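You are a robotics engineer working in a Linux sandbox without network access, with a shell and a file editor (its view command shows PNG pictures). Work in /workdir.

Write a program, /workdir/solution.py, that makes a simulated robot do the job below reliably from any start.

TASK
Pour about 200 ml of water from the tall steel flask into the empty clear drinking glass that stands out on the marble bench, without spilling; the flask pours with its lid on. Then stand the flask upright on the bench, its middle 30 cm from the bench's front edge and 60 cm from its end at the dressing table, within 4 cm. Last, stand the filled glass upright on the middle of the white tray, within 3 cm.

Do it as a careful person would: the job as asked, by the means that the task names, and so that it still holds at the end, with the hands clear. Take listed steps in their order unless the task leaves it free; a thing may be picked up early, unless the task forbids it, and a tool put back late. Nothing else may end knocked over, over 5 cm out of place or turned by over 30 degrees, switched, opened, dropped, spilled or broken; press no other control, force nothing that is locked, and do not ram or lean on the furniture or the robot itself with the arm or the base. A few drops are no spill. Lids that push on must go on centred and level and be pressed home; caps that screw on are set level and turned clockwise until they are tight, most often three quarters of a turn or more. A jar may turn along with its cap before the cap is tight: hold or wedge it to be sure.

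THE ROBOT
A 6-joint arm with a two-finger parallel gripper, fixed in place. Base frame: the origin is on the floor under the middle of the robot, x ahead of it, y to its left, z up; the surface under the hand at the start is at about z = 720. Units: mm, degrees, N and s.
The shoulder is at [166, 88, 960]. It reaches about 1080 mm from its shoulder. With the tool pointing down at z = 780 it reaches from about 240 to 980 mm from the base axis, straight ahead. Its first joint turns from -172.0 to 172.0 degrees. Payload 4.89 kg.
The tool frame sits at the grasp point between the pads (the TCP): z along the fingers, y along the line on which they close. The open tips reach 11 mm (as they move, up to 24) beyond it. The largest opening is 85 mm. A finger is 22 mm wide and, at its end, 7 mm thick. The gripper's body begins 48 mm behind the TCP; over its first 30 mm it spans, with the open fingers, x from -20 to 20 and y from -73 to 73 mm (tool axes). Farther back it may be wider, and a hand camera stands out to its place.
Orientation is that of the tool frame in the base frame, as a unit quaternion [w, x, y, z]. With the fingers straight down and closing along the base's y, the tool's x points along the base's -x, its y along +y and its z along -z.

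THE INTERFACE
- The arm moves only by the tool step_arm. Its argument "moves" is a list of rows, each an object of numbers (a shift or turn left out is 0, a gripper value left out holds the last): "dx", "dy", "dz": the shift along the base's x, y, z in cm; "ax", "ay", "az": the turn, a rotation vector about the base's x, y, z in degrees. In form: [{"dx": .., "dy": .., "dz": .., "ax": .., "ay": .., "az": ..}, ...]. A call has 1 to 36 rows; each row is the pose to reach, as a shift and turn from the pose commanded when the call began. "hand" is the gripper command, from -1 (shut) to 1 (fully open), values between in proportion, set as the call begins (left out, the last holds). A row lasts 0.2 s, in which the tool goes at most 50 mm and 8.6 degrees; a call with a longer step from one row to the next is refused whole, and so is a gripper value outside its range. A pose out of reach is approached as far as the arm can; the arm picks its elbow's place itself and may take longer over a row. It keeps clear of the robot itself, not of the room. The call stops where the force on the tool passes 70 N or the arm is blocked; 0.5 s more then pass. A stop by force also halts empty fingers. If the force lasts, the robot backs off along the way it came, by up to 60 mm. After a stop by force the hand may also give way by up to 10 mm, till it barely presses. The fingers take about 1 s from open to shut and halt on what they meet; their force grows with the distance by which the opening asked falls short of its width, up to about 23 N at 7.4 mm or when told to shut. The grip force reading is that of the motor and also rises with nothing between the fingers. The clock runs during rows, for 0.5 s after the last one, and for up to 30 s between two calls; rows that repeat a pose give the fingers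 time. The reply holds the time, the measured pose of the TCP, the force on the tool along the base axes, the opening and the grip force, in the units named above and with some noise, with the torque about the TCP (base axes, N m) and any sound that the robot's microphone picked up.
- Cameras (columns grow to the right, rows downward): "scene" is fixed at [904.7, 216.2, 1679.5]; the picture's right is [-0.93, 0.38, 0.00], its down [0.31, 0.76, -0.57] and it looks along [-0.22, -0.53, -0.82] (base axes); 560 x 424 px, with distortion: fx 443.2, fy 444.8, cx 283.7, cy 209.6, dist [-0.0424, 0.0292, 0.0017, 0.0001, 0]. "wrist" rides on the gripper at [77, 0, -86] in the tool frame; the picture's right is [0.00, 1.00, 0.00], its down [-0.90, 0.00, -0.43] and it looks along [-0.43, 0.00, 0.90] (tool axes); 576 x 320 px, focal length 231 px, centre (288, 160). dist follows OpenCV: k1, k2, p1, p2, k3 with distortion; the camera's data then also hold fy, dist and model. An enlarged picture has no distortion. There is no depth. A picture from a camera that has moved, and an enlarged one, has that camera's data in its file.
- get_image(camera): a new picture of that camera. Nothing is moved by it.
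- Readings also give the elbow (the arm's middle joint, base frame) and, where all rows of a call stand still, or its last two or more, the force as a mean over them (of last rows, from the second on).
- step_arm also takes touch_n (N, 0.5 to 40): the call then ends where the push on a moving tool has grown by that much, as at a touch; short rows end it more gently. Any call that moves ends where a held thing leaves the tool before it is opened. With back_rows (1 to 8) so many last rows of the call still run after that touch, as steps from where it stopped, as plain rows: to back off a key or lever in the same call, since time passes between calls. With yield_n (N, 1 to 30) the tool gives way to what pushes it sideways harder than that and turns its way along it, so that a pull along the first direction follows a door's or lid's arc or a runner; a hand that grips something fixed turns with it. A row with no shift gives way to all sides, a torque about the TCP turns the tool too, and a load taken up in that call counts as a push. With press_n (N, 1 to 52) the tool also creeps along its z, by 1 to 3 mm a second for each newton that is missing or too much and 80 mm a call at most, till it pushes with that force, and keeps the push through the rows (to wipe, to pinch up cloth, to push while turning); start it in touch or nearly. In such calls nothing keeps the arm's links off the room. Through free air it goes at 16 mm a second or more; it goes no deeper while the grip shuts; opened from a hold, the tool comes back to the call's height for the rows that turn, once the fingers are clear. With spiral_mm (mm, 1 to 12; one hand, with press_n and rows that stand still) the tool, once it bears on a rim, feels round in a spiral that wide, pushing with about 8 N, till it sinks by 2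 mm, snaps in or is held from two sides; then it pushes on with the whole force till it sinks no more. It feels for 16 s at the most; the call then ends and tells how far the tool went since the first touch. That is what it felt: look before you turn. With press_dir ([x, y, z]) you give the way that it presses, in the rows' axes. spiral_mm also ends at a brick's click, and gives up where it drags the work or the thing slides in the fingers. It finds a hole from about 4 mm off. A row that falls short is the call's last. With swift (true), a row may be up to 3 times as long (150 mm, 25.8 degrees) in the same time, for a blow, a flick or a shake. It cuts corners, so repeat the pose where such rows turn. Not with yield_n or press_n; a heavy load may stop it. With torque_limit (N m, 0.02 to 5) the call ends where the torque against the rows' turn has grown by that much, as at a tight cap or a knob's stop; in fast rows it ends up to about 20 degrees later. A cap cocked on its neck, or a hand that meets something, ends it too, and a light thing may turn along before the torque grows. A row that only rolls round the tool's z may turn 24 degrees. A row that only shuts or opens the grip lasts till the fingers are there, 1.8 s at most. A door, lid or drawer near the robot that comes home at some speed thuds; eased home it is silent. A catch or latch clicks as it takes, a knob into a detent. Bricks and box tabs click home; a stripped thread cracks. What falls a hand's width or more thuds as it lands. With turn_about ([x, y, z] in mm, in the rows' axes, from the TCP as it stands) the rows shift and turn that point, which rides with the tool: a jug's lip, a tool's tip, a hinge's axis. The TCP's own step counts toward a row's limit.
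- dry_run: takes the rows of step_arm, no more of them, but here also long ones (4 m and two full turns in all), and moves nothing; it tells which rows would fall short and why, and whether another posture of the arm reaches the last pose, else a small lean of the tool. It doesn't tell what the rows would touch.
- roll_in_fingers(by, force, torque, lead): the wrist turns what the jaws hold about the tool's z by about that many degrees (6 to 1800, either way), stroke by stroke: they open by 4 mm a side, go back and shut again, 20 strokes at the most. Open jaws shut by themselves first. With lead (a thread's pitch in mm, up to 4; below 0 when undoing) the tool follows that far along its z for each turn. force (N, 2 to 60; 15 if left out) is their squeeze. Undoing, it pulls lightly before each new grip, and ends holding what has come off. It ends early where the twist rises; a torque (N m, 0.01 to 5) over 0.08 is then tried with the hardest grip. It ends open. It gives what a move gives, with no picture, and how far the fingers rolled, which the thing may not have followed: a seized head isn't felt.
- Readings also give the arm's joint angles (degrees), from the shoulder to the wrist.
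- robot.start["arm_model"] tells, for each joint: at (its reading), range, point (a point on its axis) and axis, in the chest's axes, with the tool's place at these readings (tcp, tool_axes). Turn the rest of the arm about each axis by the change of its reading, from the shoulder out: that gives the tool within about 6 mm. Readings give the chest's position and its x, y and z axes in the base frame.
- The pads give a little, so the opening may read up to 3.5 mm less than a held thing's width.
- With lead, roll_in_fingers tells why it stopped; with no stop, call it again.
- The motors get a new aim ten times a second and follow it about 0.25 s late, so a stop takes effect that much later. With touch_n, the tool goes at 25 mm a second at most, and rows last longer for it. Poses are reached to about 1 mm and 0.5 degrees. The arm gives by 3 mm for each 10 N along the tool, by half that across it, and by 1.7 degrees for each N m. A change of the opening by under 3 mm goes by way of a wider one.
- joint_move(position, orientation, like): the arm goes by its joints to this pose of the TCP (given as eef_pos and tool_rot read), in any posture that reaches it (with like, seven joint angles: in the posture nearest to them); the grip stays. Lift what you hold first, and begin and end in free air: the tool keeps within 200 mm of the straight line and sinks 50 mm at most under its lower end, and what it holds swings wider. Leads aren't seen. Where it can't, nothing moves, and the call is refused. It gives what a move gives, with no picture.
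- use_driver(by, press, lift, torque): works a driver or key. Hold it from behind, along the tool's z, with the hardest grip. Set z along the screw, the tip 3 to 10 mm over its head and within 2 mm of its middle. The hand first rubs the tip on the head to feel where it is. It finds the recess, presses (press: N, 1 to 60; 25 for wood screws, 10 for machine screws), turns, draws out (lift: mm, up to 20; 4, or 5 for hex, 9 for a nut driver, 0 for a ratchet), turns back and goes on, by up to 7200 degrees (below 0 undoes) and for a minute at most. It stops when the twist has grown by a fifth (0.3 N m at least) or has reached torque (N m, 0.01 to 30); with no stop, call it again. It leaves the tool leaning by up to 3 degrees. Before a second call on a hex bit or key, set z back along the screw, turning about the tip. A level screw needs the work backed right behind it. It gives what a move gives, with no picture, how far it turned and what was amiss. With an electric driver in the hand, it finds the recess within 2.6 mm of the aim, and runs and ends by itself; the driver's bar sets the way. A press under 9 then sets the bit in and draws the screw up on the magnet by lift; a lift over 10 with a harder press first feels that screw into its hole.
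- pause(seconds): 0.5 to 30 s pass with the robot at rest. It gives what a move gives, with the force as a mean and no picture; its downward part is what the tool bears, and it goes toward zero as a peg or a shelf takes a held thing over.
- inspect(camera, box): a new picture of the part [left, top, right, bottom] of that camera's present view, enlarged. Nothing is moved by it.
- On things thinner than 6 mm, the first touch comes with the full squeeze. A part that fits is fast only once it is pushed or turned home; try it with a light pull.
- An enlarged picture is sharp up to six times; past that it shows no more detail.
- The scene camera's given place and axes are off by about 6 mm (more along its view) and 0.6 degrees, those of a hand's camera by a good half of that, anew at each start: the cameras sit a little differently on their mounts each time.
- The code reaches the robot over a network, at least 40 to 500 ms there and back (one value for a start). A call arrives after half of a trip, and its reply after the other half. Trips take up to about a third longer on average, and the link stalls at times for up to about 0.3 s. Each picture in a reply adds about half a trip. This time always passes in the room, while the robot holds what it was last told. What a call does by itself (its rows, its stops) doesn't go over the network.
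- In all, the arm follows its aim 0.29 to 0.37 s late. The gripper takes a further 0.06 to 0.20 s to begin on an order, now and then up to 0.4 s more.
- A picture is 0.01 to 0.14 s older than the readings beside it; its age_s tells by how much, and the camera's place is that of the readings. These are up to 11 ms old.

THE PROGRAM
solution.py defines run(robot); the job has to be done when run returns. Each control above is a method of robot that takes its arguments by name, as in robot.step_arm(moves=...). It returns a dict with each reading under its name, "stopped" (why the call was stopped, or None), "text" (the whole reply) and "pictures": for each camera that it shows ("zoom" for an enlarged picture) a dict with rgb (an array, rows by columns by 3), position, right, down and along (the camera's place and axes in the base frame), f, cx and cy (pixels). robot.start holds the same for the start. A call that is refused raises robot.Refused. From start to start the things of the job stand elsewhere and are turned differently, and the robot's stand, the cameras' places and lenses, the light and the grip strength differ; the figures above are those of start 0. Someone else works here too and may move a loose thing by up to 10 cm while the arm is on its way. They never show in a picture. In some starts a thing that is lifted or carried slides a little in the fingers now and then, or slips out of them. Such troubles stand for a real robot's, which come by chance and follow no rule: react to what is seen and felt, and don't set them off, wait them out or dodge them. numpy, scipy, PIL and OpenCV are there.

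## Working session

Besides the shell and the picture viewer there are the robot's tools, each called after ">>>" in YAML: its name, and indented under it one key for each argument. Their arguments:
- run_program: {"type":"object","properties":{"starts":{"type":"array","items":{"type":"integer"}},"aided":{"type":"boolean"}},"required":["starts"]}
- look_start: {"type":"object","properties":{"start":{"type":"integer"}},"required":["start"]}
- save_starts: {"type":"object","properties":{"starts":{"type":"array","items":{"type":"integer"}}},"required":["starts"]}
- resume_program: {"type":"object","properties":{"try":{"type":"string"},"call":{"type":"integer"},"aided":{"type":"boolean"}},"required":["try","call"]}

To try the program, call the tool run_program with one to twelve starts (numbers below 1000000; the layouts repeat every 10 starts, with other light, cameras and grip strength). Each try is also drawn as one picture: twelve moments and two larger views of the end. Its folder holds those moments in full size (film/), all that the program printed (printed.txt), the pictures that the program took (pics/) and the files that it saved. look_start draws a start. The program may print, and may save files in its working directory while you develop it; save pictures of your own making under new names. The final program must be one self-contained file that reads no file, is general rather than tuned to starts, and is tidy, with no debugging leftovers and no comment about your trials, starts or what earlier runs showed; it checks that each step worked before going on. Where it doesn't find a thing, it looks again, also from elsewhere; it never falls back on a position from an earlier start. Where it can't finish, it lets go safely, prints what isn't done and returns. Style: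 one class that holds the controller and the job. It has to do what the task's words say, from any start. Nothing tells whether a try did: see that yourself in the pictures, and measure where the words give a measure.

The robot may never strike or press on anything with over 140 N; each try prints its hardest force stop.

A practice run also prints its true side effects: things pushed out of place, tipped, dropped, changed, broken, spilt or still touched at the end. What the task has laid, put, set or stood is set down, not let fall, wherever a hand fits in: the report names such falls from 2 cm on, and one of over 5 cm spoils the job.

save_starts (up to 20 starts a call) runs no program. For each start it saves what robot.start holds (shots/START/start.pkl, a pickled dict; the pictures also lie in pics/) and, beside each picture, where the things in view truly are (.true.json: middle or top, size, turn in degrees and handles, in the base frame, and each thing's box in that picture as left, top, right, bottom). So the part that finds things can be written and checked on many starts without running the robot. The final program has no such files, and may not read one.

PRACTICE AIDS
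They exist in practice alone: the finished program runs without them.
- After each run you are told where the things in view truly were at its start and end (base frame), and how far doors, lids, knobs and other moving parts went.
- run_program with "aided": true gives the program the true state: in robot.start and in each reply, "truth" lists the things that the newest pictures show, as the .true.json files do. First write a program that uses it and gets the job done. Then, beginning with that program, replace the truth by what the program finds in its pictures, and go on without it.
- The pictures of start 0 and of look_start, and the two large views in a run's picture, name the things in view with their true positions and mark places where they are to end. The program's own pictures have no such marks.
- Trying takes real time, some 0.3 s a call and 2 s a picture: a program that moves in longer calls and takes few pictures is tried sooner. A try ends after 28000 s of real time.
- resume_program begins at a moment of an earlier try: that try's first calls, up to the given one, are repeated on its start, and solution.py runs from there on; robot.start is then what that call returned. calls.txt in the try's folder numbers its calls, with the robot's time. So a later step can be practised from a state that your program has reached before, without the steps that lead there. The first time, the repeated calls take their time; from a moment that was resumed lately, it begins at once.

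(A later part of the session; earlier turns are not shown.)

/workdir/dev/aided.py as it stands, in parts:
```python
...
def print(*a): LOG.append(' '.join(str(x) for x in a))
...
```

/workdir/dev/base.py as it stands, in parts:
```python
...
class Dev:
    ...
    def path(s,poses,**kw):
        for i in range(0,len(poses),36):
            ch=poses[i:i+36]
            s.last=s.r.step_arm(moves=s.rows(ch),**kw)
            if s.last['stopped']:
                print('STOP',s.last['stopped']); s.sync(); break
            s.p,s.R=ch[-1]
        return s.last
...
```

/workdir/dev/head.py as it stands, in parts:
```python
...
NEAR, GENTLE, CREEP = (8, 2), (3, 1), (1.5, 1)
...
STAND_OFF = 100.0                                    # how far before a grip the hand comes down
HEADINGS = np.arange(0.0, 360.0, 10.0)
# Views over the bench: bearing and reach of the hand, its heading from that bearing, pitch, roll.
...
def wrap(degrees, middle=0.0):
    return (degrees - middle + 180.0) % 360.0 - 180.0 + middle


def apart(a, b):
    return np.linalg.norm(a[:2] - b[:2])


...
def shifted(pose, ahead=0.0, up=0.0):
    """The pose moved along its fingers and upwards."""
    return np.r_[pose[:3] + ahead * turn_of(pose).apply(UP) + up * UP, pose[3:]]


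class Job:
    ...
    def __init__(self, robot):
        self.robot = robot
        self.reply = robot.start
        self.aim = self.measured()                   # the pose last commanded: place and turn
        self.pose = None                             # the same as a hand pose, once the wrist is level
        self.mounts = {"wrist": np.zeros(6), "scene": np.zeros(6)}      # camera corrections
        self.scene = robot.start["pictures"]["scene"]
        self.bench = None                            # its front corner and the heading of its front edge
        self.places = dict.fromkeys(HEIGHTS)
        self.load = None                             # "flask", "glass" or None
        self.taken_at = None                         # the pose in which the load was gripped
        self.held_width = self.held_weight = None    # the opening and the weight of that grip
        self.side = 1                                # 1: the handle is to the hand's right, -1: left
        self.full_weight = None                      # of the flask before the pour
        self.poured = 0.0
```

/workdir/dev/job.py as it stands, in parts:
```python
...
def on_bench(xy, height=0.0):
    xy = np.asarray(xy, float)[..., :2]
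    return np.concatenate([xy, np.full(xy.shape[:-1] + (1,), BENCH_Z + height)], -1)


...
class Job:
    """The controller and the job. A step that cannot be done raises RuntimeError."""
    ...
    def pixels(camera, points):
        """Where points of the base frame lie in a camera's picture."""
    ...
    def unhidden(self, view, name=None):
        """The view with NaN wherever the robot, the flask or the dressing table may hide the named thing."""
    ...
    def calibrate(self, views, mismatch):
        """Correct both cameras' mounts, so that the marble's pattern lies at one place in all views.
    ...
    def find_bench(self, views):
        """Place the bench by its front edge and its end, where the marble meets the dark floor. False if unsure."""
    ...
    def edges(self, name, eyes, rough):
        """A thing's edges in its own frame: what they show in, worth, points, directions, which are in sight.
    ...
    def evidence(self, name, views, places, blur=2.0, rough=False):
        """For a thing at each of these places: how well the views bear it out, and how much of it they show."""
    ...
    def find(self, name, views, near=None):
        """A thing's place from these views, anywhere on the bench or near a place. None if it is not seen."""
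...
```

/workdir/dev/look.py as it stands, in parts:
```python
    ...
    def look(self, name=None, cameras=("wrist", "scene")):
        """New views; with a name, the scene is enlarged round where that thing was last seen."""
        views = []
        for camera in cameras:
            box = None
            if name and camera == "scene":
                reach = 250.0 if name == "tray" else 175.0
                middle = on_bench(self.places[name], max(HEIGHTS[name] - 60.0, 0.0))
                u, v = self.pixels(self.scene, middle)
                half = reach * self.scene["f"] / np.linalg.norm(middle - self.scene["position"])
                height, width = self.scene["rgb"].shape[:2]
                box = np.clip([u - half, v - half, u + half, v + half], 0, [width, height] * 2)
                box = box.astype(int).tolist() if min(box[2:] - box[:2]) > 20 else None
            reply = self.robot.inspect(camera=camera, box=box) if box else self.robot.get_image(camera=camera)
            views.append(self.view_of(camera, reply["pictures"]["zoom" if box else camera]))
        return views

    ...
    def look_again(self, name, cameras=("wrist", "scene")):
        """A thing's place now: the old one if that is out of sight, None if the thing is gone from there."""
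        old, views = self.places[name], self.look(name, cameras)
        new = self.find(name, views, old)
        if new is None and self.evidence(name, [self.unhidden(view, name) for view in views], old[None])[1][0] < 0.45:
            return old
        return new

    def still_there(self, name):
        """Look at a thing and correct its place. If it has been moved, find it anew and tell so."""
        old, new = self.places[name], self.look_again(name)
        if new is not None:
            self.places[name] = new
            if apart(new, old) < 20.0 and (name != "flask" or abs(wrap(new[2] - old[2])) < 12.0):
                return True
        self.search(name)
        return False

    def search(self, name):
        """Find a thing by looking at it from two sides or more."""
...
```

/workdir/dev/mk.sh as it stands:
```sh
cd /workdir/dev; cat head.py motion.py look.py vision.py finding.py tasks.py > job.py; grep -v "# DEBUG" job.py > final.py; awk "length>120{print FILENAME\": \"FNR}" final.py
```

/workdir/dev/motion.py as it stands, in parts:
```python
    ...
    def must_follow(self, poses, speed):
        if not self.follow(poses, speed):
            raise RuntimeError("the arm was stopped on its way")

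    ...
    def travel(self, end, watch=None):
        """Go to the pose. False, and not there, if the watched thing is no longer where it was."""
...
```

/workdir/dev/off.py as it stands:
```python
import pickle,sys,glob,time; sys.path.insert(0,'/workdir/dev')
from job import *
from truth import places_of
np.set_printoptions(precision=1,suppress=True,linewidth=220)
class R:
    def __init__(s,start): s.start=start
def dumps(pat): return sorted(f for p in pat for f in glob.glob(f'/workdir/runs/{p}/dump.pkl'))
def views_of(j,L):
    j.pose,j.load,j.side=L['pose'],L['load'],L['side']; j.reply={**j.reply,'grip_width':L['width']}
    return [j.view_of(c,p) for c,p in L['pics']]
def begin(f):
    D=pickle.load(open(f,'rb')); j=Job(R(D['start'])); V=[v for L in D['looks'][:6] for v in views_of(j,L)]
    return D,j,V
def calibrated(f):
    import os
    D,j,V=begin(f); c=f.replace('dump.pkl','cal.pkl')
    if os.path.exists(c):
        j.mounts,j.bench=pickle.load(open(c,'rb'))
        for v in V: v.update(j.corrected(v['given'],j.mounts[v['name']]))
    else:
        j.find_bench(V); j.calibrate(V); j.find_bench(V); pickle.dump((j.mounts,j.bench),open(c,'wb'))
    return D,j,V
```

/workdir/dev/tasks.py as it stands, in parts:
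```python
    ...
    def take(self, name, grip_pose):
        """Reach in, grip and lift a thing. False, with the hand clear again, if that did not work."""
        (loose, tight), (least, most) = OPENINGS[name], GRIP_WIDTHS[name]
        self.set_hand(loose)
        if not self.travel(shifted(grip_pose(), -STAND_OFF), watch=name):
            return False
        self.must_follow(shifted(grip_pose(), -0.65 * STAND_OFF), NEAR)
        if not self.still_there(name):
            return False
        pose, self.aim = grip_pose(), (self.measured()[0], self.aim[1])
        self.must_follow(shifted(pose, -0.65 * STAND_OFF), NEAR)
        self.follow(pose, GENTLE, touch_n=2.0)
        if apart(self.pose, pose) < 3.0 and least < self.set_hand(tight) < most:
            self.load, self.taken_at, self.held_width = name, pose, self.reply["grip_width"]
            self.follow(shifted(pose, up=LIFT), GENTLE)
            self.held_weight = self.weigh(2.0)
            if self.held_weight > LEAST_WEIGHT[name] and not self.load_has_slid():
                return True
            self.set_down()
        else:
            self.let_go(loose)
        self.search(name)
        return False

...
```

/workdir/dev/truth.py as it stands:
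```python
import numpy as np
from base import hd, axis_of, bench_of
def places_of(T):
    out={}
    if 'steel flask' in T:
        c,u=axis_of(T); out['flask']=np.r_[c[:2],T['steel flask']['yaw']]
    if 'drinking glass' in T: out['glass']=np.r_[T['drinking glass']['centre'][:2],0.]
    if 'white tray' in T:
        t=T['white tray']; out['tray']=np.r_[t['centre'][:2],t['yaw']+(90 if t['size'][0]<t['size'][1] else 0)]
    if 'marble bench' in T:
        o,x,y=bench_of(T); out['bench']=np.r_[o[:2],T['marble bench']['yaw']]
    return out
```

>>> run_program:
  starts: [84,90,91,92,93,94,95,96,97,98,99]

```text
start 84: the program ran to its end; ended at 457 s after 174 calls; force stops 0; side effects: none; picture: runs/048_start84/film.png
truly, at the start (base frame, mm): steel flask middle [828.0, -388.0, 866.0], turned -124.0 degrees; drinking glass middle [530.0, -164.0, 786.0], turned 93.0 degrees; marble bench top [700.0, -395.0, 720.0], turned -90.0 degrees; white tray middle [907.0, 67.0, 729.0], turned -10.0 degrees; flask lid middle [837.0, -375.0, 1012.0], turned -124.0 degrees
truly, at the end (base frame, mm): steel flask middle [613.0, -398.0, 866.0], turned -79.0 degrees; drinking glass middle [905.0, 68.0, 790.0], turned 44.0 degrees; marble bench top [700.0, -395.0, 720.0], turned -90.0 degrees; white tray middle [907.0, 67.0, 729.0], turned -10.0 degrees
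truly, parts that move: middle chest drawer slides from 0 (shut) to 343 (open) mm: 0 at the start, 0 to 0 on the way, 0 at the end
Done: 208 ml poured, the flask at its place, the glass on the tray.

start 90: the program ran to its end; ended at 452 s after 176 calls; force stops 0; side effects: none; picture: runs/048_start90/film.png
truly, at the start (base frame, mm): steel flask middle [631.0, -515.0, 866.0], turned 167.0 degrees; drinking glass middle [739.0, -122.0, 786.0], turned -9.0 degrees; marble bench top [605.0, -456.0, 720.0], turned -135.0 degrees; white tray middle [1027.0, -339.0, 729.0], turned -152.0 degrees
truly, at the end (base frame, mm): steel flask middle [536.0, -395.0, 866.0], turned -113.0 degrees; drinking glass middle [1030.0, -341.0, 790.0], turned -28.0 degrees; marble bench top [605.0, -456.0, 720.0], turned -135.0 degrees; white tray middle [1027.0, -338.0, 729.0], turned -152.0 degrees; flask lid middle [542.0, -381.0, 1012.0], turned -113.0 degrees
Done: 214 ml poured, the flask at its place, the glass on the tray.

start 91: the program ran to its end; ended at 504 s after 188 calls; force stops 0; side effects: none; picture: runs/048_start91/film.png
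truly, at the start (base frame, mm): steel flask middle [604.0, -434.0, 866.0], turned 165.0 degrees; drinking glass middle [698.0, -145.0, 786.0], turned 58.0 degrees; marble bench top [569.0, -562.0, 720.0], turned -135.0 degrees; white tray middle [879.0, -301.0, 729.0], turned -134.0 degrees; flask lid middle [619.0, -438.0, 1012.0], turned 165.0 degrees
truly, at the end (base frame, mm): steel flask middle [496.0, -506.0, 866.0], turned -135.0 degrees; drinking glass middle [879.0, -299.0, 790.0], turned 48.0 degrees; marble bench top [569.0, -562.0, 720.0], turned -135.0 degrees; white tray middle [879.0, -301.0, 729.0], turned -134.0 degrees; flask lid middle [507.0, -495.0, 1012.0], turned -135.0 degrees
Done: 200 ml poured, the flask at its place, the glass on the tray.

start 92: the program ran to its end; ended at 460 s after 174 calls; force stops 0; side effects: none; picture: runs/048_start92/film.png
truly, at the start (base frame, mm): steel flask middle [533.0, -567.0, 866.0], turned 136.0 degrees; drinking glass middle [629.0, -124.0, 786.0], turned -145.0 degrees; marble bench top [534.0, -456.0, 720.0], turned -135.0 degrees; white tray middle [838.0, -262.0, 729.0], turned 31.0 degrees
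truly, at the end (base frame, mm): steel flask middle [478.0, -396.0, 866.0], turned -56.0 degrees; drinking glass middle [839.0, -260.0, 790.0], turned -145.0 degrees; marble bench top [534.0, -456.0, 720.0], turned -135.0 degrees; white tray middle [838.0, -262.0, 729.0], turned 31.0 degrees; flask lid middle [469.0, -383.0, 1012.0], turned -56.0 degrees
Done: 195 ml poured, the flask at its place, the glass on the tray.

start 93: the program ran to its end; ended at 740 s after 339 calls; force stops 0; side effects: none; picture: runs/048_start93/film.png
truly, at the start (base frame, mm): steel flask middle [636.0, -682.0, 866.0], turned -170.0 degrees; drinking glass middle [660.0, -290.0, 786.0], turned 6.0 degrees; marble bench top [605.0, -527.0, 720.0], turned -135.0 degrees; white tray middle [998.0, -433.0, 729.0], turned -150.0 degrees; flask lid middle [651.0, -679.0, 1012.0], turned -170.0 degrees
truly, at the end (base frame, mm): steel flask middle [536.0, -468.0, 866.0], turned -116.0 degrees; drinking glass middle [660.0, -290.0, 786.0], turned 6.0 degrees; marble bench top [605.0, -527.0, 720.0], turned -135.0 degrees; white tray middle [998.0, -433.0, 729.0], turned -150.0 degrees; flask lid middle [543.0, -454.0, 1012.0], turned -116.0 degrees
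Stopped, because the glass could not be taken. Not done: standing the glass on the tray, checking the flask's place.

start 94: the program ran to its end; ended at 433 s after 164 calls; force stops 0; side effects: none; picture: runs/048_start94/film.png
truly, at the start (base frame, mm): steel flask middle [828.0, -388.0, 866.0], turned -124.0 degrees; drinking glass middle [530.0, -164.0, 786.0], turned 93.0 degrees; marble bench top [700.0, -395.0, 720.0], turned -90.0 degrees; white tray middle [907.0, 67.0, 729.0], turned -10.0 degrees; flask lid middle [837.0, -375.0, 1012.0], turned -124.0 degrees
truly, at the end (base frame, mm): steel flask middle [604.0, -406.0, 866.0], turned -93.0 degrees; drinking glass middle [907.0, 69.0, 790.0], turned 133.0 degrees; white tray middle [907.0, 67.0, 729.0], turned -10.0 degrees
Done: 213 ml poured, the flask at its place, the glass on the tray.

start 95: the program ran to its end; ended at 555 s after 191 calls; force stops 0; side effects: none; picture: runs/048_start95/film.png
truly, at the start (base frame, mm): steel flask middle [871.0, -251.0, 866.0], turned 156.0 degrees; drinking glass middle [478.0, -28.0, 786.0], turned 171.0 degrees; marble bench top [600.0, -295.0, 720.0], turned -90.0 degrees; white tray middle [821.0, 78.0, 729.0], turned -147.0 degrees
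truly, at the end (base frame, mm): steel flask middle [502.0, -294.0, 866.0], turned 174.0 degrees; drinking glass middle [823.0, 74.0, 790.0], turned 103.0 degrees; marble bench top [600.0, -295.0, 720.0], turned -90.0 degrees; white tray middle [821.0, 78.0, 729.0], turned -147.0 degrees; flask lid middle [517.0, -295.0, 1012.0], turned 174.0 degrees
Done: 194 ml poured, the flask at its place, the glass on the tray.

start 96: the program ran to its end; ended at 477 s after 192 calls; force stops 0; side effects: none; picture: runs/048_start96/film.png
truly, at the start (base frame, mm): steel flask middle [824.0, -569.0, 866.0], turned -75.0 degrees; drinking glass middle [660.0, -117.0, 786.0], turned 101.0 degrees; marble bench top [605.0, -456.0, 720.0], turned -135.0 degrees; white tray middle [933.0, -270.0, 729.0], turned -131.0 degrees
truly, at the end (base frame, mm): steel flask middle [536.0, -396.0, 866.0], turned -114.0 degrees; drinking glass middle [934.0, -270.0, 790.0], turned 70.0 degrees; marble bench top [605.0, -456.0, 720.0], turned -135.0 degrees; white tray middle [933.0, -270.0, 729.0], turned -131.0 degrees; flask lid middle [542.0, -382.0, 1012.0], turned -114.0 degrees
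Done: 195 ml poured, the flask at its place, the glass on the tray.

start 97: the program ran to its end; ended at 466 s after 160 calls; force stops 0; side effects: none; picture: runs/048_start97/film.png
truly, at the start (base frame, mm): steel flask middle [809.0, -357.0, 866.0], turned 138.0 degrees; drinking glass middle [507.0, 8.0, 786.0], turned 13.0 degrees; marble bench top [650.0, -245.0, 720.0], turned -90.0 degrees; white tray middle [910.0, 171.0, 729.0], turned -62.0 degrees; flask lid middle [821.0, -367.0, 1012.0], turned 138.0 degrees
truly, at the end (base frame, mm): steel flask middle [548.0, -241.0, 866.0], turned 174.0 degrees; drinking glass middle [907.0, 169.0, 790.0], turned 23.0 degrees; marble bench top [650.0, -245.0, 720.0], turned -90.0 degrees; white tray middle [910.0, 171.0, 729.0], turned -62.0 degrees; flask lid middle [563.0, -243.0, 1012.0], turned 174.0 degrees
Done: 208 ml poured, the flask at its place, the glass on the tray.

start 98: the program ran to its end; ended at 420 s after 160 calls; force stops 0; side effects: none; picture: runs/048_start98/film.png
truly, at the start (base frame, mm): steel flask middle [473.0, -631.0, 866.0], turned -119.0 degrees; drinking glass middle [671.0, -227.0, 786.0], turned 104.0 degrees; marble bench top [569.0, -562.0, 720.0], turned -135.0 degrees; white tray middle [945.0, -237.0, 729.0], turned -134.0 degrees
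truly, at the end (base frame, mm): steel flask middle [502.0, -494.0, 866.0], turned -115.0 degrees; drinking glass middle [942.0, -239.0, 790.0], turned 94.0 degrees; marble bench top [569.0, -562.0, 720.0], turned -135.0 degrees; white tray middle [945.0, -237.0, 729.0], turned -134.0 degrees; flask lid middle [508.0, -480.0, 1012.0], turned -115.0 degrees
Done: 202 ml poured, the flask at its place, the glass on the tray.

start 99: the program ran to its end; ended at 445 s after 162 calls; force stops 0; side effects: none; picture: runs/048_start99/film.png
truly, at the start (base frame, mm): steel flask middle [879.0, 211.0, 866.0], turned 124.0 degrees; drinking glass middle [607.0, 185.0, 786.0], turned 94.0 degrees; marble bench top [845.0, 145.0, 720.0], turned -45.0 degrees; white tray middle [700.0, 557.0, 729.0], turned -83.0 degrees
truly, at the end (base frame, mm): steel flask middle [770.0, 96.0, 866.0], turned 118.0 degrees; drinking glass middle [698.0, 559.0, 790.0], turned 93.0 degrees; marble bench top [845.0, 145.0, 720.0], turned -45.0 degrees; white tray middle [700.0, 557.0, 729.0], turned -83.0 degrees
Done: 193 ml poured, the flask at its place, the glass on the tray.
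```

```bash
cd /workdir/dev; cat > /workdir/solution.py <<'E'
import sys; sys.path.insert(0,'/workdir/dev'); import aided
aided.MAXN=190
def run(robot): aided.go(aided.Logged, robot)
E
sed -n 112,175p ../runs/048_start93/calls.txt | tr '\n' ';'
```

```text
112 325.2 s get_image;113 325.4 s inspect;114 325.9 s get_image;115 326.1 s inspect;116 329.6 s step_arm;117 331.1 s step_arm;118 333.1 s step_arm;119 333.2 s get_image;120 333.5 s inspect;121 348.6 s step_arm;122 348.7 s get_image;123 349.0 s inspect;124 351.8 s step_arm;125 352.9 s step_arm;126 355.5 s step_arm;127 355.7 s get_image;128 355.9 s inspect;129 357.5 s step_arm;130 359.5 s step_arm;131 362.0 s step_arm;132 362.2 s get_image;133 362.4 s inspect;134 362.9 s get_image;135 363.1 s inspect;136 366.7 s step_arm;137 368.2 s step_arm;138 370.3 s step_arm;139 370.5 s get_image;140 370.7 s inspect;141 385.8 s step_arm;142 386.0 s get_image;143 386.2 s inspect;144 389.1 s step_arm;145 390.2 s step_arm;146 392.7 s step_arm;147 392.9 s get_image;148 393.1 s inspect;149 394.8 s step_arm;150 396.7 s step_arm;151 399.3 s step_arm;152 399.4 s get_image;153 399.7 s inspect;154 400.2 s get_image;155 400.4 s inspect;156 404.2 s step_arm;157 405.7 s step_arm;158 407.7 s step_arm;159 407.9 s get_image;160 408.1 s inspect;161 423.3 s step_arm;162 423.4 s get_image;163 423.6 s inspect;164 426.4 s step_arm;165 427.5 s step_arm;166 430.1 s step_arm;167 430.3 s get_image;168 430.5 s inspect;169 432.1 s step_arm;170 434.0 s step_arm;171 436.7 s step_arm;172 436.9 s get_image;173 437.1 s inspect;174 437.6 s get_image;175 437.8 s inspect;
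```

>>> run_program:
  starts: [93]
  aided: true

```text
start 93: the program crashed; ended at 469 s after 190 calls; force stops 0; side effects: none; picture: runs/049_start93/film.png
truly, at the start (base frame, mm): steel flask middle [636.0, -682.0, 866.0], turned -170.0 degrees; drinking glass middle [660.0, -290.0, 786.0], turned 6.0 degrees; marble bench top [605.0, -527.0, 720.0], turned -135.0 degrees; white tray middle [998.0, -433.0, 729.0], turned -150.0 degrees; flask lid middle [651.0, -679.0, 1012.0], turned -170.0 degrees
truly, at the end (base frame, mm): steel flask middle [538.0, -467.0, 866.0], turned -116.0 degrees; drinking glass middle [660.0, -290.0, 786.0], turned 6.0 degrees; marble bench top [605.0, -527.0, 720.0], turned -135.0 degrees; white tray middle [998.0, -433.0, 729.0], turned -150.0 degrees; flask lid middle [545.0, -453.0, 1012.0], turned -116.0 degrees
calls 190 t 467.0
Traceback (most recent call last):
  File "solution.py", line 3, in run
    def run(robot): aided.go(aided.Logged, robot)
                    ~~~~~~~~^^^^^^^^^^^^^^^^^^^^^
  File "/workdir/dev/aided.py", line 75, in go
    try: j.run()
         ~~~~~^^
  File "/workdir/dev/job.py", line 1199, in run
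    self.persist(steps[0][1])
    ~~~~~~~~~~~~^^^^^^^^^^^^^
  File "/workdir/dev/job.py", line 1187, in persist
    step()
    ~~~~^^
  File "/workdir/dev/job.py", line 1164, in serve_glass
    self.take_glass()
    ~~~~~~~~~~~~~~~^^
  File "/workdir/dev/job.py", line 1099, in take_glass
    if self.take("glass", lambda: self.glass_pose(self.places["glass"], *grip)):
       ~~~~~~~~~^^^^^^^^^^^^^^^^^^^^^^^^^^^^^^^^^^^^^^^^^^^^^^^^^^^^^^^^^^^^^^^
  File "/workdir/dev/aided.py", line 62, in g
    try: r=f(s,*a,**k)
           ~^^^^^^^^^^
  File "/workdir/dev/job.py", line 800, in take
    if not self.still_there(name):
           ~~~~~~~~~~~~~~~~^^^^^^
  File "/workdir/dev/aided.py", line 62, in g
    try: r=f(s,*a,**k)
           ~^^^^^^^^^^
  File "/workdir/dev/job.py", line 481, in still_there
    self.search(name)
    ~~~~~~~~~~~^^^^^^
  File "/workdir/dev/aided.py", line 62, in g
    try: r=f(s,*a,**k)
           ~^^^^^^^^^^
  File "/workdir/dev/job.py", line 497, in search
    self.travel(pose)
    ~~~~~~~~~~~^^^^^^
  File "/workdir/dev/job.py", line 371, in travel
    self.cross(leg, LADEN if self.load else FREE)
    ~~~~~~~~~~^^^^^^^^^^^^^^^^^^^^^^^^^^^^^^^^^^^
  File "/workdir/dev/job.py", line 204, in cross
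    if not self.follow(leg, speed):
           ~~~~~~~~~~~^^^^^^^^^^^^
  File "/workdir/dev/aided.py", line 50, in follow
    ok=Job.follow(s,poses,speed,**k)
  File "/workdir/dev/job.py", line 173, in follow
    self.reply = self.robot.step_arm(moves=moves, **({"touch_n": touch_n} if touch_n else {}))
                 ~~~~~~~~~~~~~~~~~~~^^^^^^^^^^^^^^^^^^^^^^^^^^^^^^^^^^^^^^^^^^^^^^^^^^^^^^^^^^
  File "/workdir/dev/aided.py", line 20, in g
    assert s.n<MAXN
           ^^^^^^^^
AssertionError
```

```bash
cd /workdir; cp solution_v048.py solution.py; grep "  cal" runs/049_start93/log.txt;  grep -v "look " runs/049_start93/log.txt | cut -c1-190 | sed -n '/plan_stand/,$p' | sed -n '18,80p'
```

```text
      cal 858 0.96 {'wrist': array([-3.3,  1.5, -6. , -0.1,  0.1,  0.3]), 'scene': array([-0.6,  1.8,  9.8, -0.2, -0.4, -0.1])} bench [754.1 175.7 225. ]
      cal 1180 0.83 {'wrist': array([-3.3,  1.8, -6. , -0.1,  0.1,  0.3]), 'scene': array([-2.2,  2. ,  9.8, -0.2, -0.4, -0.1])} bench [754.1 175.7 225. ]
<< set_down None
      find flask [ 544.5 -452.   245.1] near [ 547.8 -451.9  240. ] score 0.85/1.91 cpu 0.5 ('err', array([ -0.2,   1.3, 361.1]))
<< still_there True
      find tray [ 999.3 -430.9  120. ] near [ 997.8 -430.4  120. ] score 0.74/1.17 cpu 0.1 ('err', array([  1.3,   2.1, 180. ]))
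<< still_there True
>> take ('glass',)
#93 t286 step_arm 7 {'hand': 1.0} p [428.0, -475.5, 931.9] F [-0.03, 0.2, -0.1] M [0.01, -0.03, 0.01] w 84.8 q5 -34 q6 90  
#94 t287 step_arm 6  p [428.9, -475.7, 1148.7] F [-0.2, -1.0, 0.5] M [0.01, 0.01, 0.01] w 84.8 q5 -34 q6 90  
#95 t291 step_arm 14  p [610.5, -203.0, 1150.3] F [0.0, -0.4, 0.1] M [0.02, 0.0, 0.0] w 84.8 q5 -133 q6 -0  
      find glass None near [ 660.1 -289.4    0. ] score -0.03/0.42 cpu 0.1 
<< still_there True
#98 t306 step_arm 18 {'touch_n': 4.0} p [609.5, -203.3, 793.7] F [-0.2, 0.0, 0.4] M [0.03, 0.03, 0.01] w 84.8 q5 -132 q6 -0  
      find glass [ 681.2 -347.5    0. ] near [ 660.1 -289.4    0. ] score 0.26/1.10 cpu 0.1 ('err', array([ 21.2, -57.5,   0. ]))
>> search ('glass',)
#101 t310 step_arm 9  p [610.2, -203.3, 1150.4] F [0.1, 0.0, -0.5] M [0.02, -0.01, 0.02] w 84.8 q5 -132 q6 -0  
#102 t311 step_arm 2  p [591.2, -193.6, 1189.0] F [-0.4, 0.9, -0.8] M [-0.01, -0.03, -0.03] w 84.8 q5 -133 q6 -0  
#103 t313 step_arm 9  p [590.5, -192.4, 1189.7] F [0.6, 0.1, -0.4] M [-0.01, 0.01, -0.01] w 84.8 q5 -126 q6 20  
#106 t315 step_arm 4  p [590.6, -192.0, 1189.8] F [0.2, -0.3, 0.8] M [0.03, -0.04, 0.02] w 84.8 q5 -134 q6 0  
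#107 t317 step_arm 6  p [512.3, -285.9, 1189.4] F [0.5, -0.6, -0.1] M [-0.04, 0.0, 0.0] w 84.8 q5 -42 q6 -0  
#108 t320 step_arm 9  p [512.0, -285.7, 1189.4] F [0.9, 0.1, 0.3] M [0.04, 0.0, 0.01] w 84.8 q5 -50 q6 -23  
      find glass [ 660.7 -289.4    0. ] near [ 681.2 -347.5    0. ] score 1.39/2.00 cpu 0.3 ('err', array([0.7, 0.6, 0. ]))
<< search None
<< still_there False
<< take False
      find tray [ 999.3 -430.9  120. ] near [ 999.3 -430.9  120. ] score 1.39/2.00 cpu 0.1 ('err', array([  1.3,   2.1, 180. ]))
<< still_there True
>> take ('glass',)
#113 t325 step_arm 7 {'hand': 1.0} p [512.0, -285.8, 1189.7] F [0.08, 0.23, 0.01] M [-0.02, -0.03, 0.03] w 84.8 q5 -50 q6 -23  
#114 t326 step_arm 4  p [512.1, -286.4, 1189.1] F [0.6, 0.0, 0.5] M [-0.02, -0.05, 0.0] w 84.8 q5 -42 q6 0  
#115 t328 step_arm 6  p [610.6, -203.5, 1149.0] F [0.6, 0.0, 0.7] M [0.01, -0.02, 0.01] w 84.8 q5 -132 q6 -0  
      find glass None near [ 660.7 -289.4    0. ] score -0.02/0.00 cpu 0.1 
<< still_there True
#118 t344 step_arm 18 {'touch_n': 4.0} p [611.4, -203.6, 793.9] F [0.0, -0.7, -0.4] M [0.01, -0.03, -0.02] w 84.8 q5 -133 q6 -0  
      find glass [ 683.  -356.4    0. ] near [ 660.7 -289.4    0. ] score 0.39/1.10 cpu 0.1 ('err', array([ 23. , -66.4,   0. ]))
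>> search ('glass',)
#121 t347 step_arm 9  p [610.2, -202.6, 1149.7] F [-0.5, 0.0, 0.0] M [0.02, 0.01, 0.01] w 84.8 q5 -133 q6 0  
#122 t348 step_arm 2  p [593.5, -200.3, 1189.7] F [0.3, -0.6, -0.6] M [0.01, -0.02, -0.03] w 84.8 q5 -132 q6 0  
#123 t351 step_arm 9  p [592.4, -201.1, 1189.2] F [-0.3, 0.0, 0.4] M [-0.03, 0.02, 0.0] w 84.8 q5 -126 q6 19  
#126 t353 step_arm 4  p [593.0, -201.0, 1189.7] F [0.0, -0.1, -0.2] M [0.03, -0.02, 0.02] w 84.8 q5 -132 q6 0  
#127 t355 step_arm 6  p [513.4, -295.6, 1189.2] F [0.4, -0.6, 0.8] M [0.0, 0.03, 0.02] w 84.8 q5 -42 q6 0  
#128 t357 step_arm 9  p [513.9, -295.0, 1189.9] F [-1.4, 0.6, 0.9] M [-0.01, -0.01, 0.01] w 84.8 q5 -50 q6 -23  
      find glass [ 661.3 -289.1    0. ] near [ 683.  -356.4    0. ] score 1.38/2.00 cpu 0.2 ('err', array([1.3, 0.9, 0. ]))
<< search None
<< still_there False
<< take False
      find tray [ 999.3 -430.9  120. ] near [ 999.3 -430.9  120. ] score 1.40/2.00 cpu 0.1 ('err', array([  1.3,   2.1, 180. ]))
<< still_there True
>> take ('glass',)
#133 t362 step_arm 7 {'hand': 1.0} p [513.8, -295.0, 1189.8] F [-0.12, 0.08, -0.11] M [0.0, 0.0, 0.01] w 84.8 q5 -50 q6 -23  
#134 t363 step_arm 4  p [513.5, -295.4, 1189.6] F [-0.4, 0.2, 0.4] M [0.0, 0.01, -0.01] w 84.8 q5 -41 q6 0  
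#135 t365 step_arm 6  p [610.2, -202.8, 1149.5] F [-0.2, -0.6, -1.5] M [0.0, -0.03, 0.02] w 84.8 q5 -133 q6 0  
      find glass None near [ 661.3 -289.1    0. ] score -0.01/0.36 cpu 0.1 
<< still_there True
#138 t381 step_arm 18 {'touch_n': 4.0} p [611.4, -202.7, 794.2] F [-0.5, 0.5, 0.1] M [-0.01, 0.01, -0.01] w 84.8 q5 -133 q6 0  
      find glass [ 683.8 -360.9    0. ] near [ 661.3 -289.1    0. ] score 0.32/1.10 cpu 0.1 ('err', array([ 23.8, -70.9,   0. ]))
>> search ('glass',)
#141 t384 step_arm 9  p [611.0, -202.9, 1149.7] F [-0.1, 0.8, 0.3] M [0.0, 0.0, -0.01] w 84.8 q5 -133 q6 0  
#142 t385 step_arm 2  p [593.2, -206.1, 1190.0] F [0.6, 0.5, 0.2] M [0.02, 0.01, -0.01] w 84.8 q5 -132 q6 0  
#143 t388 step_arm 9  p [593.3, -205.4, 1189.5] F [0.2, 0.1, 0.4] M [-0.02, 0.0, 0.01] w 84.8 q5 -125 q6 19  
#146 t390 step_arm 4  p [593.5, -205.7, 1189.7] F [-0.2, -0.6, 0.5] M [0.01, 0.0, -0.01] w 84.8 q5 -131 q6 0  
#147 t392 step_arm 6  p [514.9, -299.0, 1189.1] F [0.3, 0.0, 0.4] M [0.01, -0.03, 0.01] w 84.8 q5 -41 q6 -0  
#148 t394 step_arm 9  p [514.5, -299.7, 1189.3] F [-0.2, -0.7, -0.2] M [0.04, 0.0, 0.0] w 84.8 q5 -50 q6 -24  
      find glass [ 660.7 -289.4    0. ] near [ 683.8 -360.9    0. ] score 1.39/2.00 cpu 0.2 ('err', array([0.7, 0.6, 0. ]))
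```

```bash
cd /workdir/dev; cat > t_close.py <<'E'
from off import *
f=dumps([sys.argv[1]])[0]; n=int(sys.argv[2])
D=pickle.load(open(f,'rb')); j=Job(R(D['start'])); V=[v for l in D['looks'][:6] for v in views_of(j,l)]
j.find_bench(V); j.calibrate(V,60.); j.calibrate(V,15.)
L=[l for l in D['looks'] if l['n']==n][0]; T=places_of(L['T']); j.places.update({k:T[k] for k in j.places})
V=views_of(j,L); p=j.find('glass',V,L['near']); print(p,[(round(a,2),round(b,2),c) for a,b,c in j.debug])
U=[j.unhidden(v,'glass') for v in V]
ims=[]
for v in U:
    print(v['name'],j.evidence('glass',[v],np.array([T['glass'],p]),1.2))
    im=v['given']['rgb'][...,::-1].copy(); im[np.isnan(v['light'])]//=2; k=800/im.shape[1]; im=cv2.resize(im,None,fx=k,fy=k,interpolation=cv2.INTER_CUBIC)
    for pl,c in((T['glass'],(0,255,0)),(p,(0,0,255))):
        for key,w,pts,tan,sh in j.edges('glass',(v['position']-on_bench(pl))[None,None],False):
            for u in j.pixels(v,(pts+on_bench(pl)).reshape(-1,3))[::2]: cv2.circle(im,tuple(int(x*k) for x in u),1,c,-1)
    ims.append(cv2.copyMakeBorder(im,0,820-im.shape[0],0,0,cv2.BORDER_CONSTANT))
cv2.imwrite('close.png',np.hstack(ims))
E
python3 t_close.py '049*' 120
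```

```text
[ 682.9 -356.     0. ] [(np.float64(0.38), np.float64(1.1), array([ 682.9, -356. ,    0. ])), (np.float64(0.35), np.float64(1.16), array([ 685.1, -364.3,    0. ])), (np.float64(0.27), np.float64(1.35), array([ 686.7, -371.8,    0. ])), (np.float64(0.25), np.float64(1.1), array([ 660.7, -287.2,    0. ])), (np.float64(0.24), np.float64(1.1), array([ 667.7, -309.5,    0. ])), (np.float64(0.24), np.float64(1.1), array([ 664. , -298.3,    0. ])), (np.float64(0.18), np.float64(1.1), array([ 693.8, -344.2,    0. ])), (np.float64(0.16), np.float64(1.43), array([ 705.7, -354.9,    0. ])), (np.float64(0.16), np.float64(1.32), array([ 705.1, -336.1,    0. ]))]
wrist (array([0.1, 0.4]), array([1.1, 1.1]))
scene (array([0., 0.], dtype=float32), array([0., 0.]))
```

View /workdir/dev/close.png

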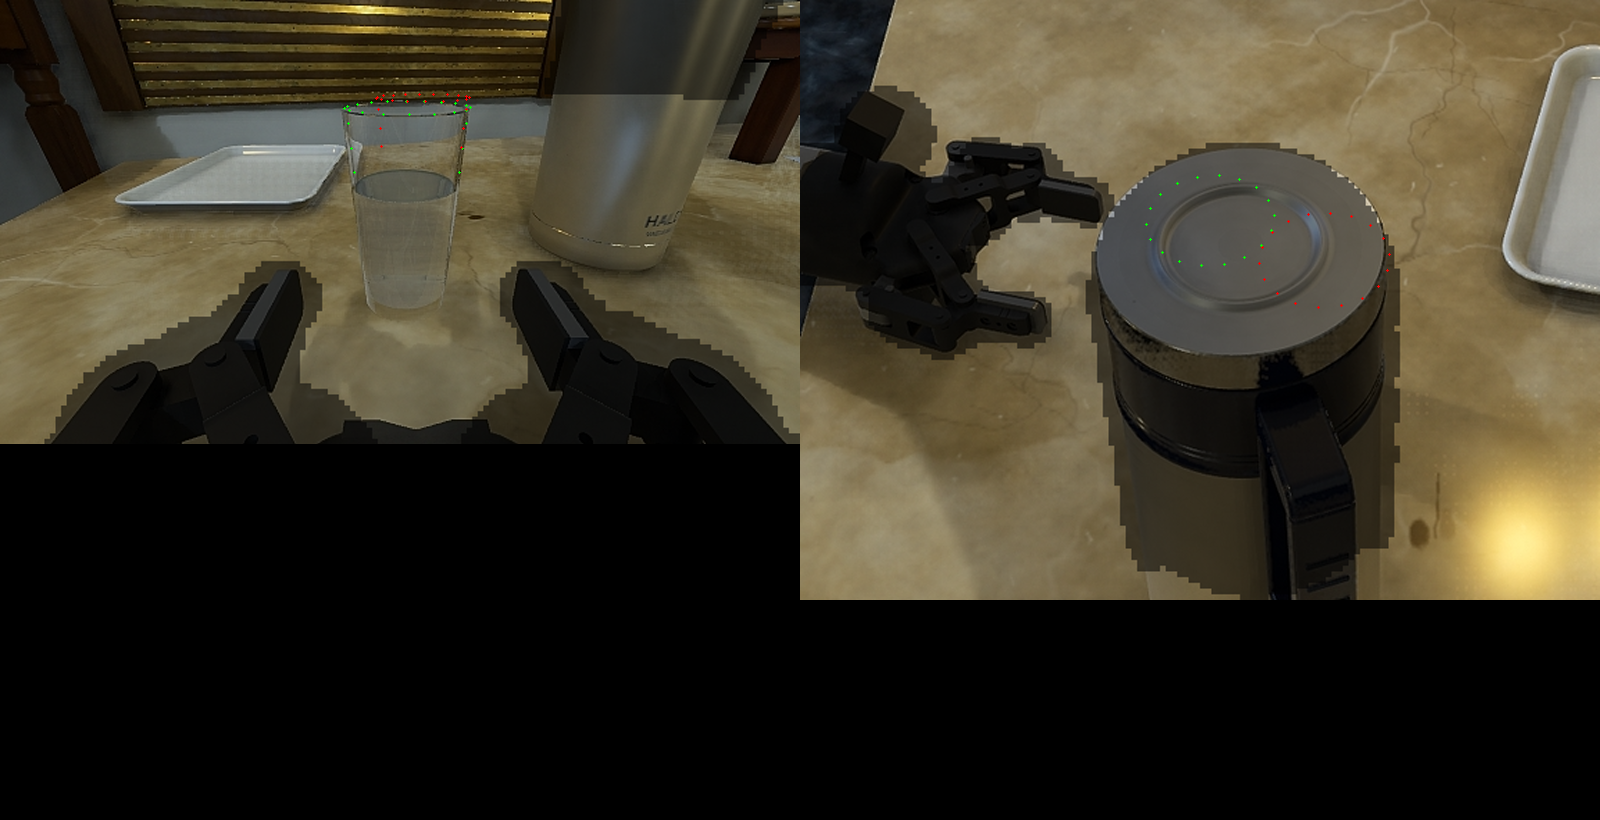

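```bash
cd /workdir/dev; python3 - <<'E'
def edit(f,*pairs):
    t=open(f).read()
    for a,b in pairs:
        assert t.count(a)==1,(f,a)
        t=t.replace(a,b)
    open(f,'w').write(t)
edit('head.py',
('''HEADINGS = np.arange''','''LOOK_UP = {"flask": 0.0, "glass": 90.0}              # the last looks are from so much higher than the grip
HEADINGS = np.arange'''))
import glob
f=[f for f in ('head.py','motion.py') if 'self.places = dict.fromkeys' in open(f).read()][0]
edit(f,('''        self.load = None                             # "flask"''','''        self.misleading = []                         # poses from which a thing seemed moved, but was not
        self.load = None                             # "flask"'''))
edit('tasks.py',
('''self.travel(shifted(grip_pose(), -STAND_OFF), watch=name)''','''self.travel(shifted(grip_pose(), -STAND_OFF, LOOK_UP[name]), watch=name)'''),
('''self.must_follow(shifted(grip_pose(), -0.65 * STAND_OFF), NEAR)''','''self.must_follow(shifted(grip_pose(), -0.65 * STAND_OFF, LOOK_UP[name]), NEAR)'''))
edit('look.py',
('''        old, new = self.places[name], self.look_again(name)
        if new is not None:
            self.places[name] = new
            if apart(new, old) < 20.0 and (name != "flask" or abs(wrap(new[2] - old[2])) < 12.0):
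                return True
        self.search(name)
        return False
''','''        def unmoved(place):
            return apart(place, old) < 20.0 and (name != "flask" or abs(wrap(place[2] - old[2])) < 12.0)

        old, pose = self.places[name], self.pose
        if any(np.linalg.norm(pose[:3] - other[:3]) < 15.0 for other in self.misleading):
            return True
        new = self.look_again(name)
        if new is not None:
            self.places[name] = new
            if unmoved(new):
                return True
        self.search(name)
        if unmoved(self.places[name]):
            self.misleading.append(pose)
        return False
'''))
E
sh mk.sh; cat > /workdir/solution.py <<'E'
import sys; sys.path.insert(0,'/workdir/dev'); import aided
def run(robot): aided.go(aided.Logged, robot)
E
grep -c "still_there False" ../runs/0{37,40,41,44,49}*/log.txt ../runs/02[01]*/log.txt | tr '\n' ' ' | sed 's/..\/runs\///g; s/\/log.txt//g'
```

```text
037_start21:1 037_start32:0 037_start58:0 037_start61:0 037_start73:0 037_start75:0 040_start73:0 040_start75:0 041_start70:1 041_start71:1 041_start72:2 041_start74:1 041_start76:1 041_start77:1 041_start78:1 041_start79:1 044_start10:1 044_start11:1 044_start13:2 044_start15:0 044_start16:1 044_start18:1 044_start62:1 044_start7:1 044_start71:1 044_start8:1 049_start93:4 020_start40:0 020_start41:0 020_start42:0 020_start43:0 020_start44:0 020_start45:0 020_start46:0 020_start47:0 020_start48:0 020_start49:0 021_start50:1 021_start51:1 021_start52:1 021_start53:1 021_start54:1 021_start55:2 021_start56:1 021_start57:1 021_start58:0 021_start59:1 
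```

>>> run_program:
  starts: [93,300,301,302,303,304,305,306,307,308,309]
  aided: true

```text
start 93: the program ran to its end; ended at 466 s after 164 calls; force stops 0; side effects: none; picture: runs/050_start93/film.png
truly, at the start (base frame, mm): steel flask middle [636.0, -682.0, 866.0], turned -170.0 degrees; drinking glass middle [660.0, -290.0, 786.0], turned 6.0 degrees; marble bench top [605.0, -527.0, 720.0], turned -135.0 degrees; white tray middle [998.0, -433.0, 729.0], turned -150.0 degrees; flask lid middle [651.0, -679.0, 1012.0], turned -170.0 degrees
truly, at the end (base frame, mm): steel flask middle [534.0, -469.0, 866.0], turned -113.0 degrees; drinking glass middle [999.0, -433.0, 790.0], turned 26.0 degrees; marble bench top [605.0, -527.0, 720.0], turned -135.0 degrees; white tray middle [998.0, -433.0, 729.0], turned -150.0 degrees; flask lid middle [540.0, -454.0, 1012.0], turned -113.0 degrees
Done: 190 ml poured, the flask at its place, the glass on the tray.
calls 164 t 463.2

start 300: the program ran to its end; ended at 476 s after 188 calls; force stops 0; side effects: none; picture: runs/050_start300/film.png
truly, at the start (base frame, mm): steel flask middle [631.0, -516.0, 866.0], turned 167.0 degrees; drinking glass middle [739.0, -122.0, 786.0], turned -9.0 degrees; marble bench top [605.0, -456.0, 720.0], turned -135.0 degrees; white tray middle [1027.0, -339.0, 729.0], turned -152.0 degrees
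truly, at the end (base frame, mm): steel flask middle [543.0, -402.0, 866.0], turned -116.0 degrees; drinking glass middle [1025.0, -337.0, 790.0], turned -28.0 degrees; marble bench top [605.0, -456.0, 720.0], turned -135.0 degrees; white tray middle [1027.0, -339.0, 729.0], turned -152.0 degrees; flask lid middle [550.0, -388.0, 1012.0], turned -116.0 degrees
truly, parts that move: top chest drawer slides from 0 (shut) to 343 (open) mm: 0 at the start, 0 to 0 on the way, 0 at the end; middle chest drawer slides from 0 (shut) to 343 (open) mm: 0 at the start, 0 to 0 on the way, 0 at the end
Done: 203 ml poured, the flask at its place, the glass on the tray.
calls 188 t 474.4

start 301: the program ran to its end; ended at 457 s after 180 calls; force stops 0; side effects: none; picture: runs/050_start301/film.png
truly, at the start (base frame, mm): steel flask middle [605.0, -434.0, 866.0], turned 165.0 degrees; drinking glass middle [698.0, -145.0, 786.0], turned 58.0 degrees; marble bench top [569.0, -562.0, 720.0], turned -135.0 degrees; white tray middle [879.0, -300.0, 729.0], turned -134.0 degrees; flask lid middle [620.0, -438.0, 1012.0], turned 165.0 degrees
truly, at the end (base frame, mm): steel flask middle [494.0, -499.0, 866.0], turned -135.0 degrees; drinking glass middle [879.0, -300.0, 790.0], turned 48.0 degrees; marble bench top [569.0, -562.0, 720.0], turned -135.0 degrees; white tray middle [879.0, -300.0, 729.0], turned -134.0 degrees; flask lid middle [505.0, -488.0, 1012.0], turned -135.0 degrees
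Done: 209 ml poured, the flask at its place, the glass on the tray.
calls 180 t 455.7

start 302: the program ran to its end; ended at 518 s after 207 calls; force stops 0; side effects: none; picture: runs/050_start302/film.png
truly, at the start (base frame, mm): steel flask middle [533.0, -567.0, 866.0], turned 135.0 degrees; drinking glass middle [629.0, -124.0, 786.0], turned -145.0 degrees; marble bench top [534.0, -456.0, 720.0], turned -135.0 degrees; white tray middle [838.0, -262.0, 729.0], turned 30.0 degrees
truly, at the end (base frame, mm): steel flask middle [462.0, -387.0, 866.0], turned -155.0 degrees; drinking glass middle [839.0, -262.0, 790.0], turned -149.0 degrees; marble bench top [534.0, -456.0, 720.0], turned -135.0 degrees; white tray middle [838.0, -262.0, 729.0], turned 31.0 degrees; flask lid middle [476.0, -381.0, 1012.0], turned -155.0 degrees
Done: 192 ml poured, the flask at its place, the glass on the tray.
calls 207 t 516.6

start 303: the program ran to its end; ended at 394 s after 153 calls; force stops 0; side effects: none; picture: runs/050_start303/film.png
truly, at the start (base frame, mm): steel flask middle [636.0, -682.0, 866.0], turned -170.0 degrees; drinking glass middle [660.0, -290.0, 786.0], turned 6.0 degrees; marble bench top [605.0, -527.0, 720.0], turned -135.0 degrees; white tray middle [998.0, -433.0, 729.0], turned -150.0 degrees
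truly, at the end (base frame, mm): steel flask middle [535.0, -474.0, 866.0], turned -115.0 degrees; drinking glass middle [1000.0, -432.0, 790.0], turned 17.0 degrees; marble bench top [605.0, -527.0, 720.0], turned -135.0 degrees; white tray middle [998.0, -433.0, 729.0], turned -150.0 degrees; flask lid middle [542.0, -460.0, 1012.0], turned -115.0 degrees
Done: 201 ml poured, the flask at its place, the glass on the tray.
calls 153 t 392.5

start 304: the program ran to its end; ended at 481 s after 172 calls; force stops 0; side effects: none; picture: runs/050_start304/film.png
truly, at the start (base frame, mm): steel flask middle [828.0, -388.0, 866.0], turned -124.0 degrees; drinking glass middle [530.0, -164.0, 786.0], turned 93.0 degrees; marble bench top [700.0, -395.0, 720.0], turned -90.0 degrees; white tray middle [907.0, 67.0, 729.0], turned -10.0 degrees
truly, at the end (base frame, mm): steel flask middle [603.0, -399.0, 866.0], turned -95.0 degrees; drinking glass middle [909.0, 69.0, 790.0], turned 136.0 degrees; marble bench top [700.0, -395.0, 720.0], turned -90.0 degrees; white tray middle [907.0, 67.0, 729.0], turned -10.0 degrees; flask lid middle [604.0, -383.0, 1012.0], turned -95.0 degrees
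Done: 196 ml poured, the flask at its place, the glass on the tray.
calls 172 t 477.1

start 305: the program ran to its end; ended at 486 s after 182 calls; force stops 0; side effects: none; picture: runs/050_start305/film.png
truly, at the start (base frame, mm): steel flask middle [871.0, -251.0, 866.0], turned 156.0 degrees; drinking glass middle [478.0, -28.0, 786.0], turned 171.0 degrees; marble bench top [600.0, -295.0, 720.0], turned -90.0 degrees; white tray middle [821.0, 78.0, 729.0], turned -147.0 degrees
truly, at the end (base frame, mm): steel flask middle [501.0, -297.0, 866.0], turned 174.0 degrees; drinking glass middle [824.0, 74.0, 790.0], turned 103.0 degrees; marble bench top [600.0, -295.0, 720.0], turned -90.0 degrees; white tray middle [821.0, 78.0, 729.0], turned -147.0 degrees; flask lid middle [516.0, -299.0, 1012.0], turned 174.0 degrees
Done: 206 ml poured, the flask at its place, the glass on the tray.
calls 182 t 483.2

start 306: the program ran to its end; ended at 509 s after 211 calls; force stops 0; side effects: none; picture: runs/050_start306/film.png
truly, at the start (base frame, mm): steel flask middle [824.0, -569.0, 866.0], turned -75.0 degrees; drinking glass middle [660.0, -117.0, 786.0], turned 101.0 degrees; marble bench top [605.0, -456.0, 720.0], turned -135.0 degrees; white tray middle [933.0, -270.0, 729.0], turned -131.0 degrees
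truly, at the end (base frame, mm): steel flask middle [536.0, -392.0, 866.0], turned -113.0 degrees; drinking glass middle [933.0, -274.0, 790.0], turned 71.0 degrees; marble bench top [605.0, -456.0, 720.0], turned -135.0 degrees; white tray middle [933.0, -270.0, 729.0], turned -131.0 degrees; flask lid middle [542.0, -378.0, 1012.0], turned -113.0 degrees
Done: 194 ml poured, the flask at its place, the glass on the tray.
calls 211 t 508.6

start 307: the program ran to its end; ended at 460 s after 175 calls; force stops 0; side effects: none; picture: runs/050_start307/film.png
truly, at the start (base frame, mm): steel flask middle [809.0, -357.0, 866.0], turned 138.0 degrees; drinking glass middle [507.0, 8.0, 786.0], turned 13.0 degrees; marble bench top [650.0, -245.0, 720.0], turned -90.0 degrees; white tray middle [910.0, 171.0, 729.0], turned -62.0 degrees
truly, at the end (base frame, mm): steel flask middle [574.0, -227.0, 866.0], turned 36.0 degrees; drinking glass middle [909.0, 173.0, 790.0], turned 24.0 degrees; marble bench top [650.0, -245.0, 720.0], turned -90.0 degrees; white tray middle [910.0, 171.0, 729.0], turned -62.0 degrees; flask lid middle [562.0, -236.0, 1012.0], turned 36.0 degrees
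Done: 191 ml poured, the flask at its place, the glass on the tray.
calls 175 t 458.0

start 308: the program ran to its end; ended at 456 s after 163 calls; force stops 0; side effects: none; picture: runs/050_start308/film.png
truly, at the start (base frame, mm): steel flask middle [473.0, -631.0, 866.0], turned -119.0 degrees; drinking glass middle [671.0, -227.0, 786.0], turned 104.0 degrees; marble bench top [569.0, -562.0, 720.0], turned -135.0 degrees; white tray middle [945.0, -237.0, 729.0], turned -134.0 degrees; flask lid middle [481.0, -618.0, 1012.0], turned -119.0 degrees
truly, at the end (base frame, mm): steel flask middle [502.0, -503.0, 866.0], turned -138.0 degrees; drinking glass middle [943.0, -241.0, 790.0], turned 104.0 degrees; marble bench top [569.0, -562.0, 720.0], turned -135.0 degrees; white tray middle [945.0, -237.0, 729.0], turned -134.0 degrees
truly, parts that move: middle chest drawer slides from 0 (shut) to 343 (open) mm: 0 at the start, 0 to 0 on the way, 0 at the end
Done: 202 ml poured, the flask at its place, the glass on the tray.
calls 163 t 453.7

start 309: the program ran to its end; ended at 504 s after 166 calls; force stops 0; side effects: none; picture: runs/050_start309/film.png
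truly, at the start (base frame, mm): steel flask middle [879.0, 211.0, 866.0], turned 124.0 degrees; drinking glass middle [607.0, 185.0, 786.0], turned 94.0 degrees; marble bench top [845.0, 145.0, 720.0], turned -45.0 degrees; white tray middle [700.0, 557.0, 729.0], turned -83.0 degrees
truly, at the end (base frame, mm): steel flask middle [771.0, 93.0, 866.0], turned 116.0 degrees; drinking glass middle [699.0, 557.0, 790.0], turned 95.0 degrees; marble bench top [845.0, 145.0, 720.0], turned -45.0 degrees; white tray middle [700.0, 557.0, 729.0], turned -83.0 degrees
Done: 189 ml poured, the flask at its place, the glass on the tray.
calls 166 t 497.8
```

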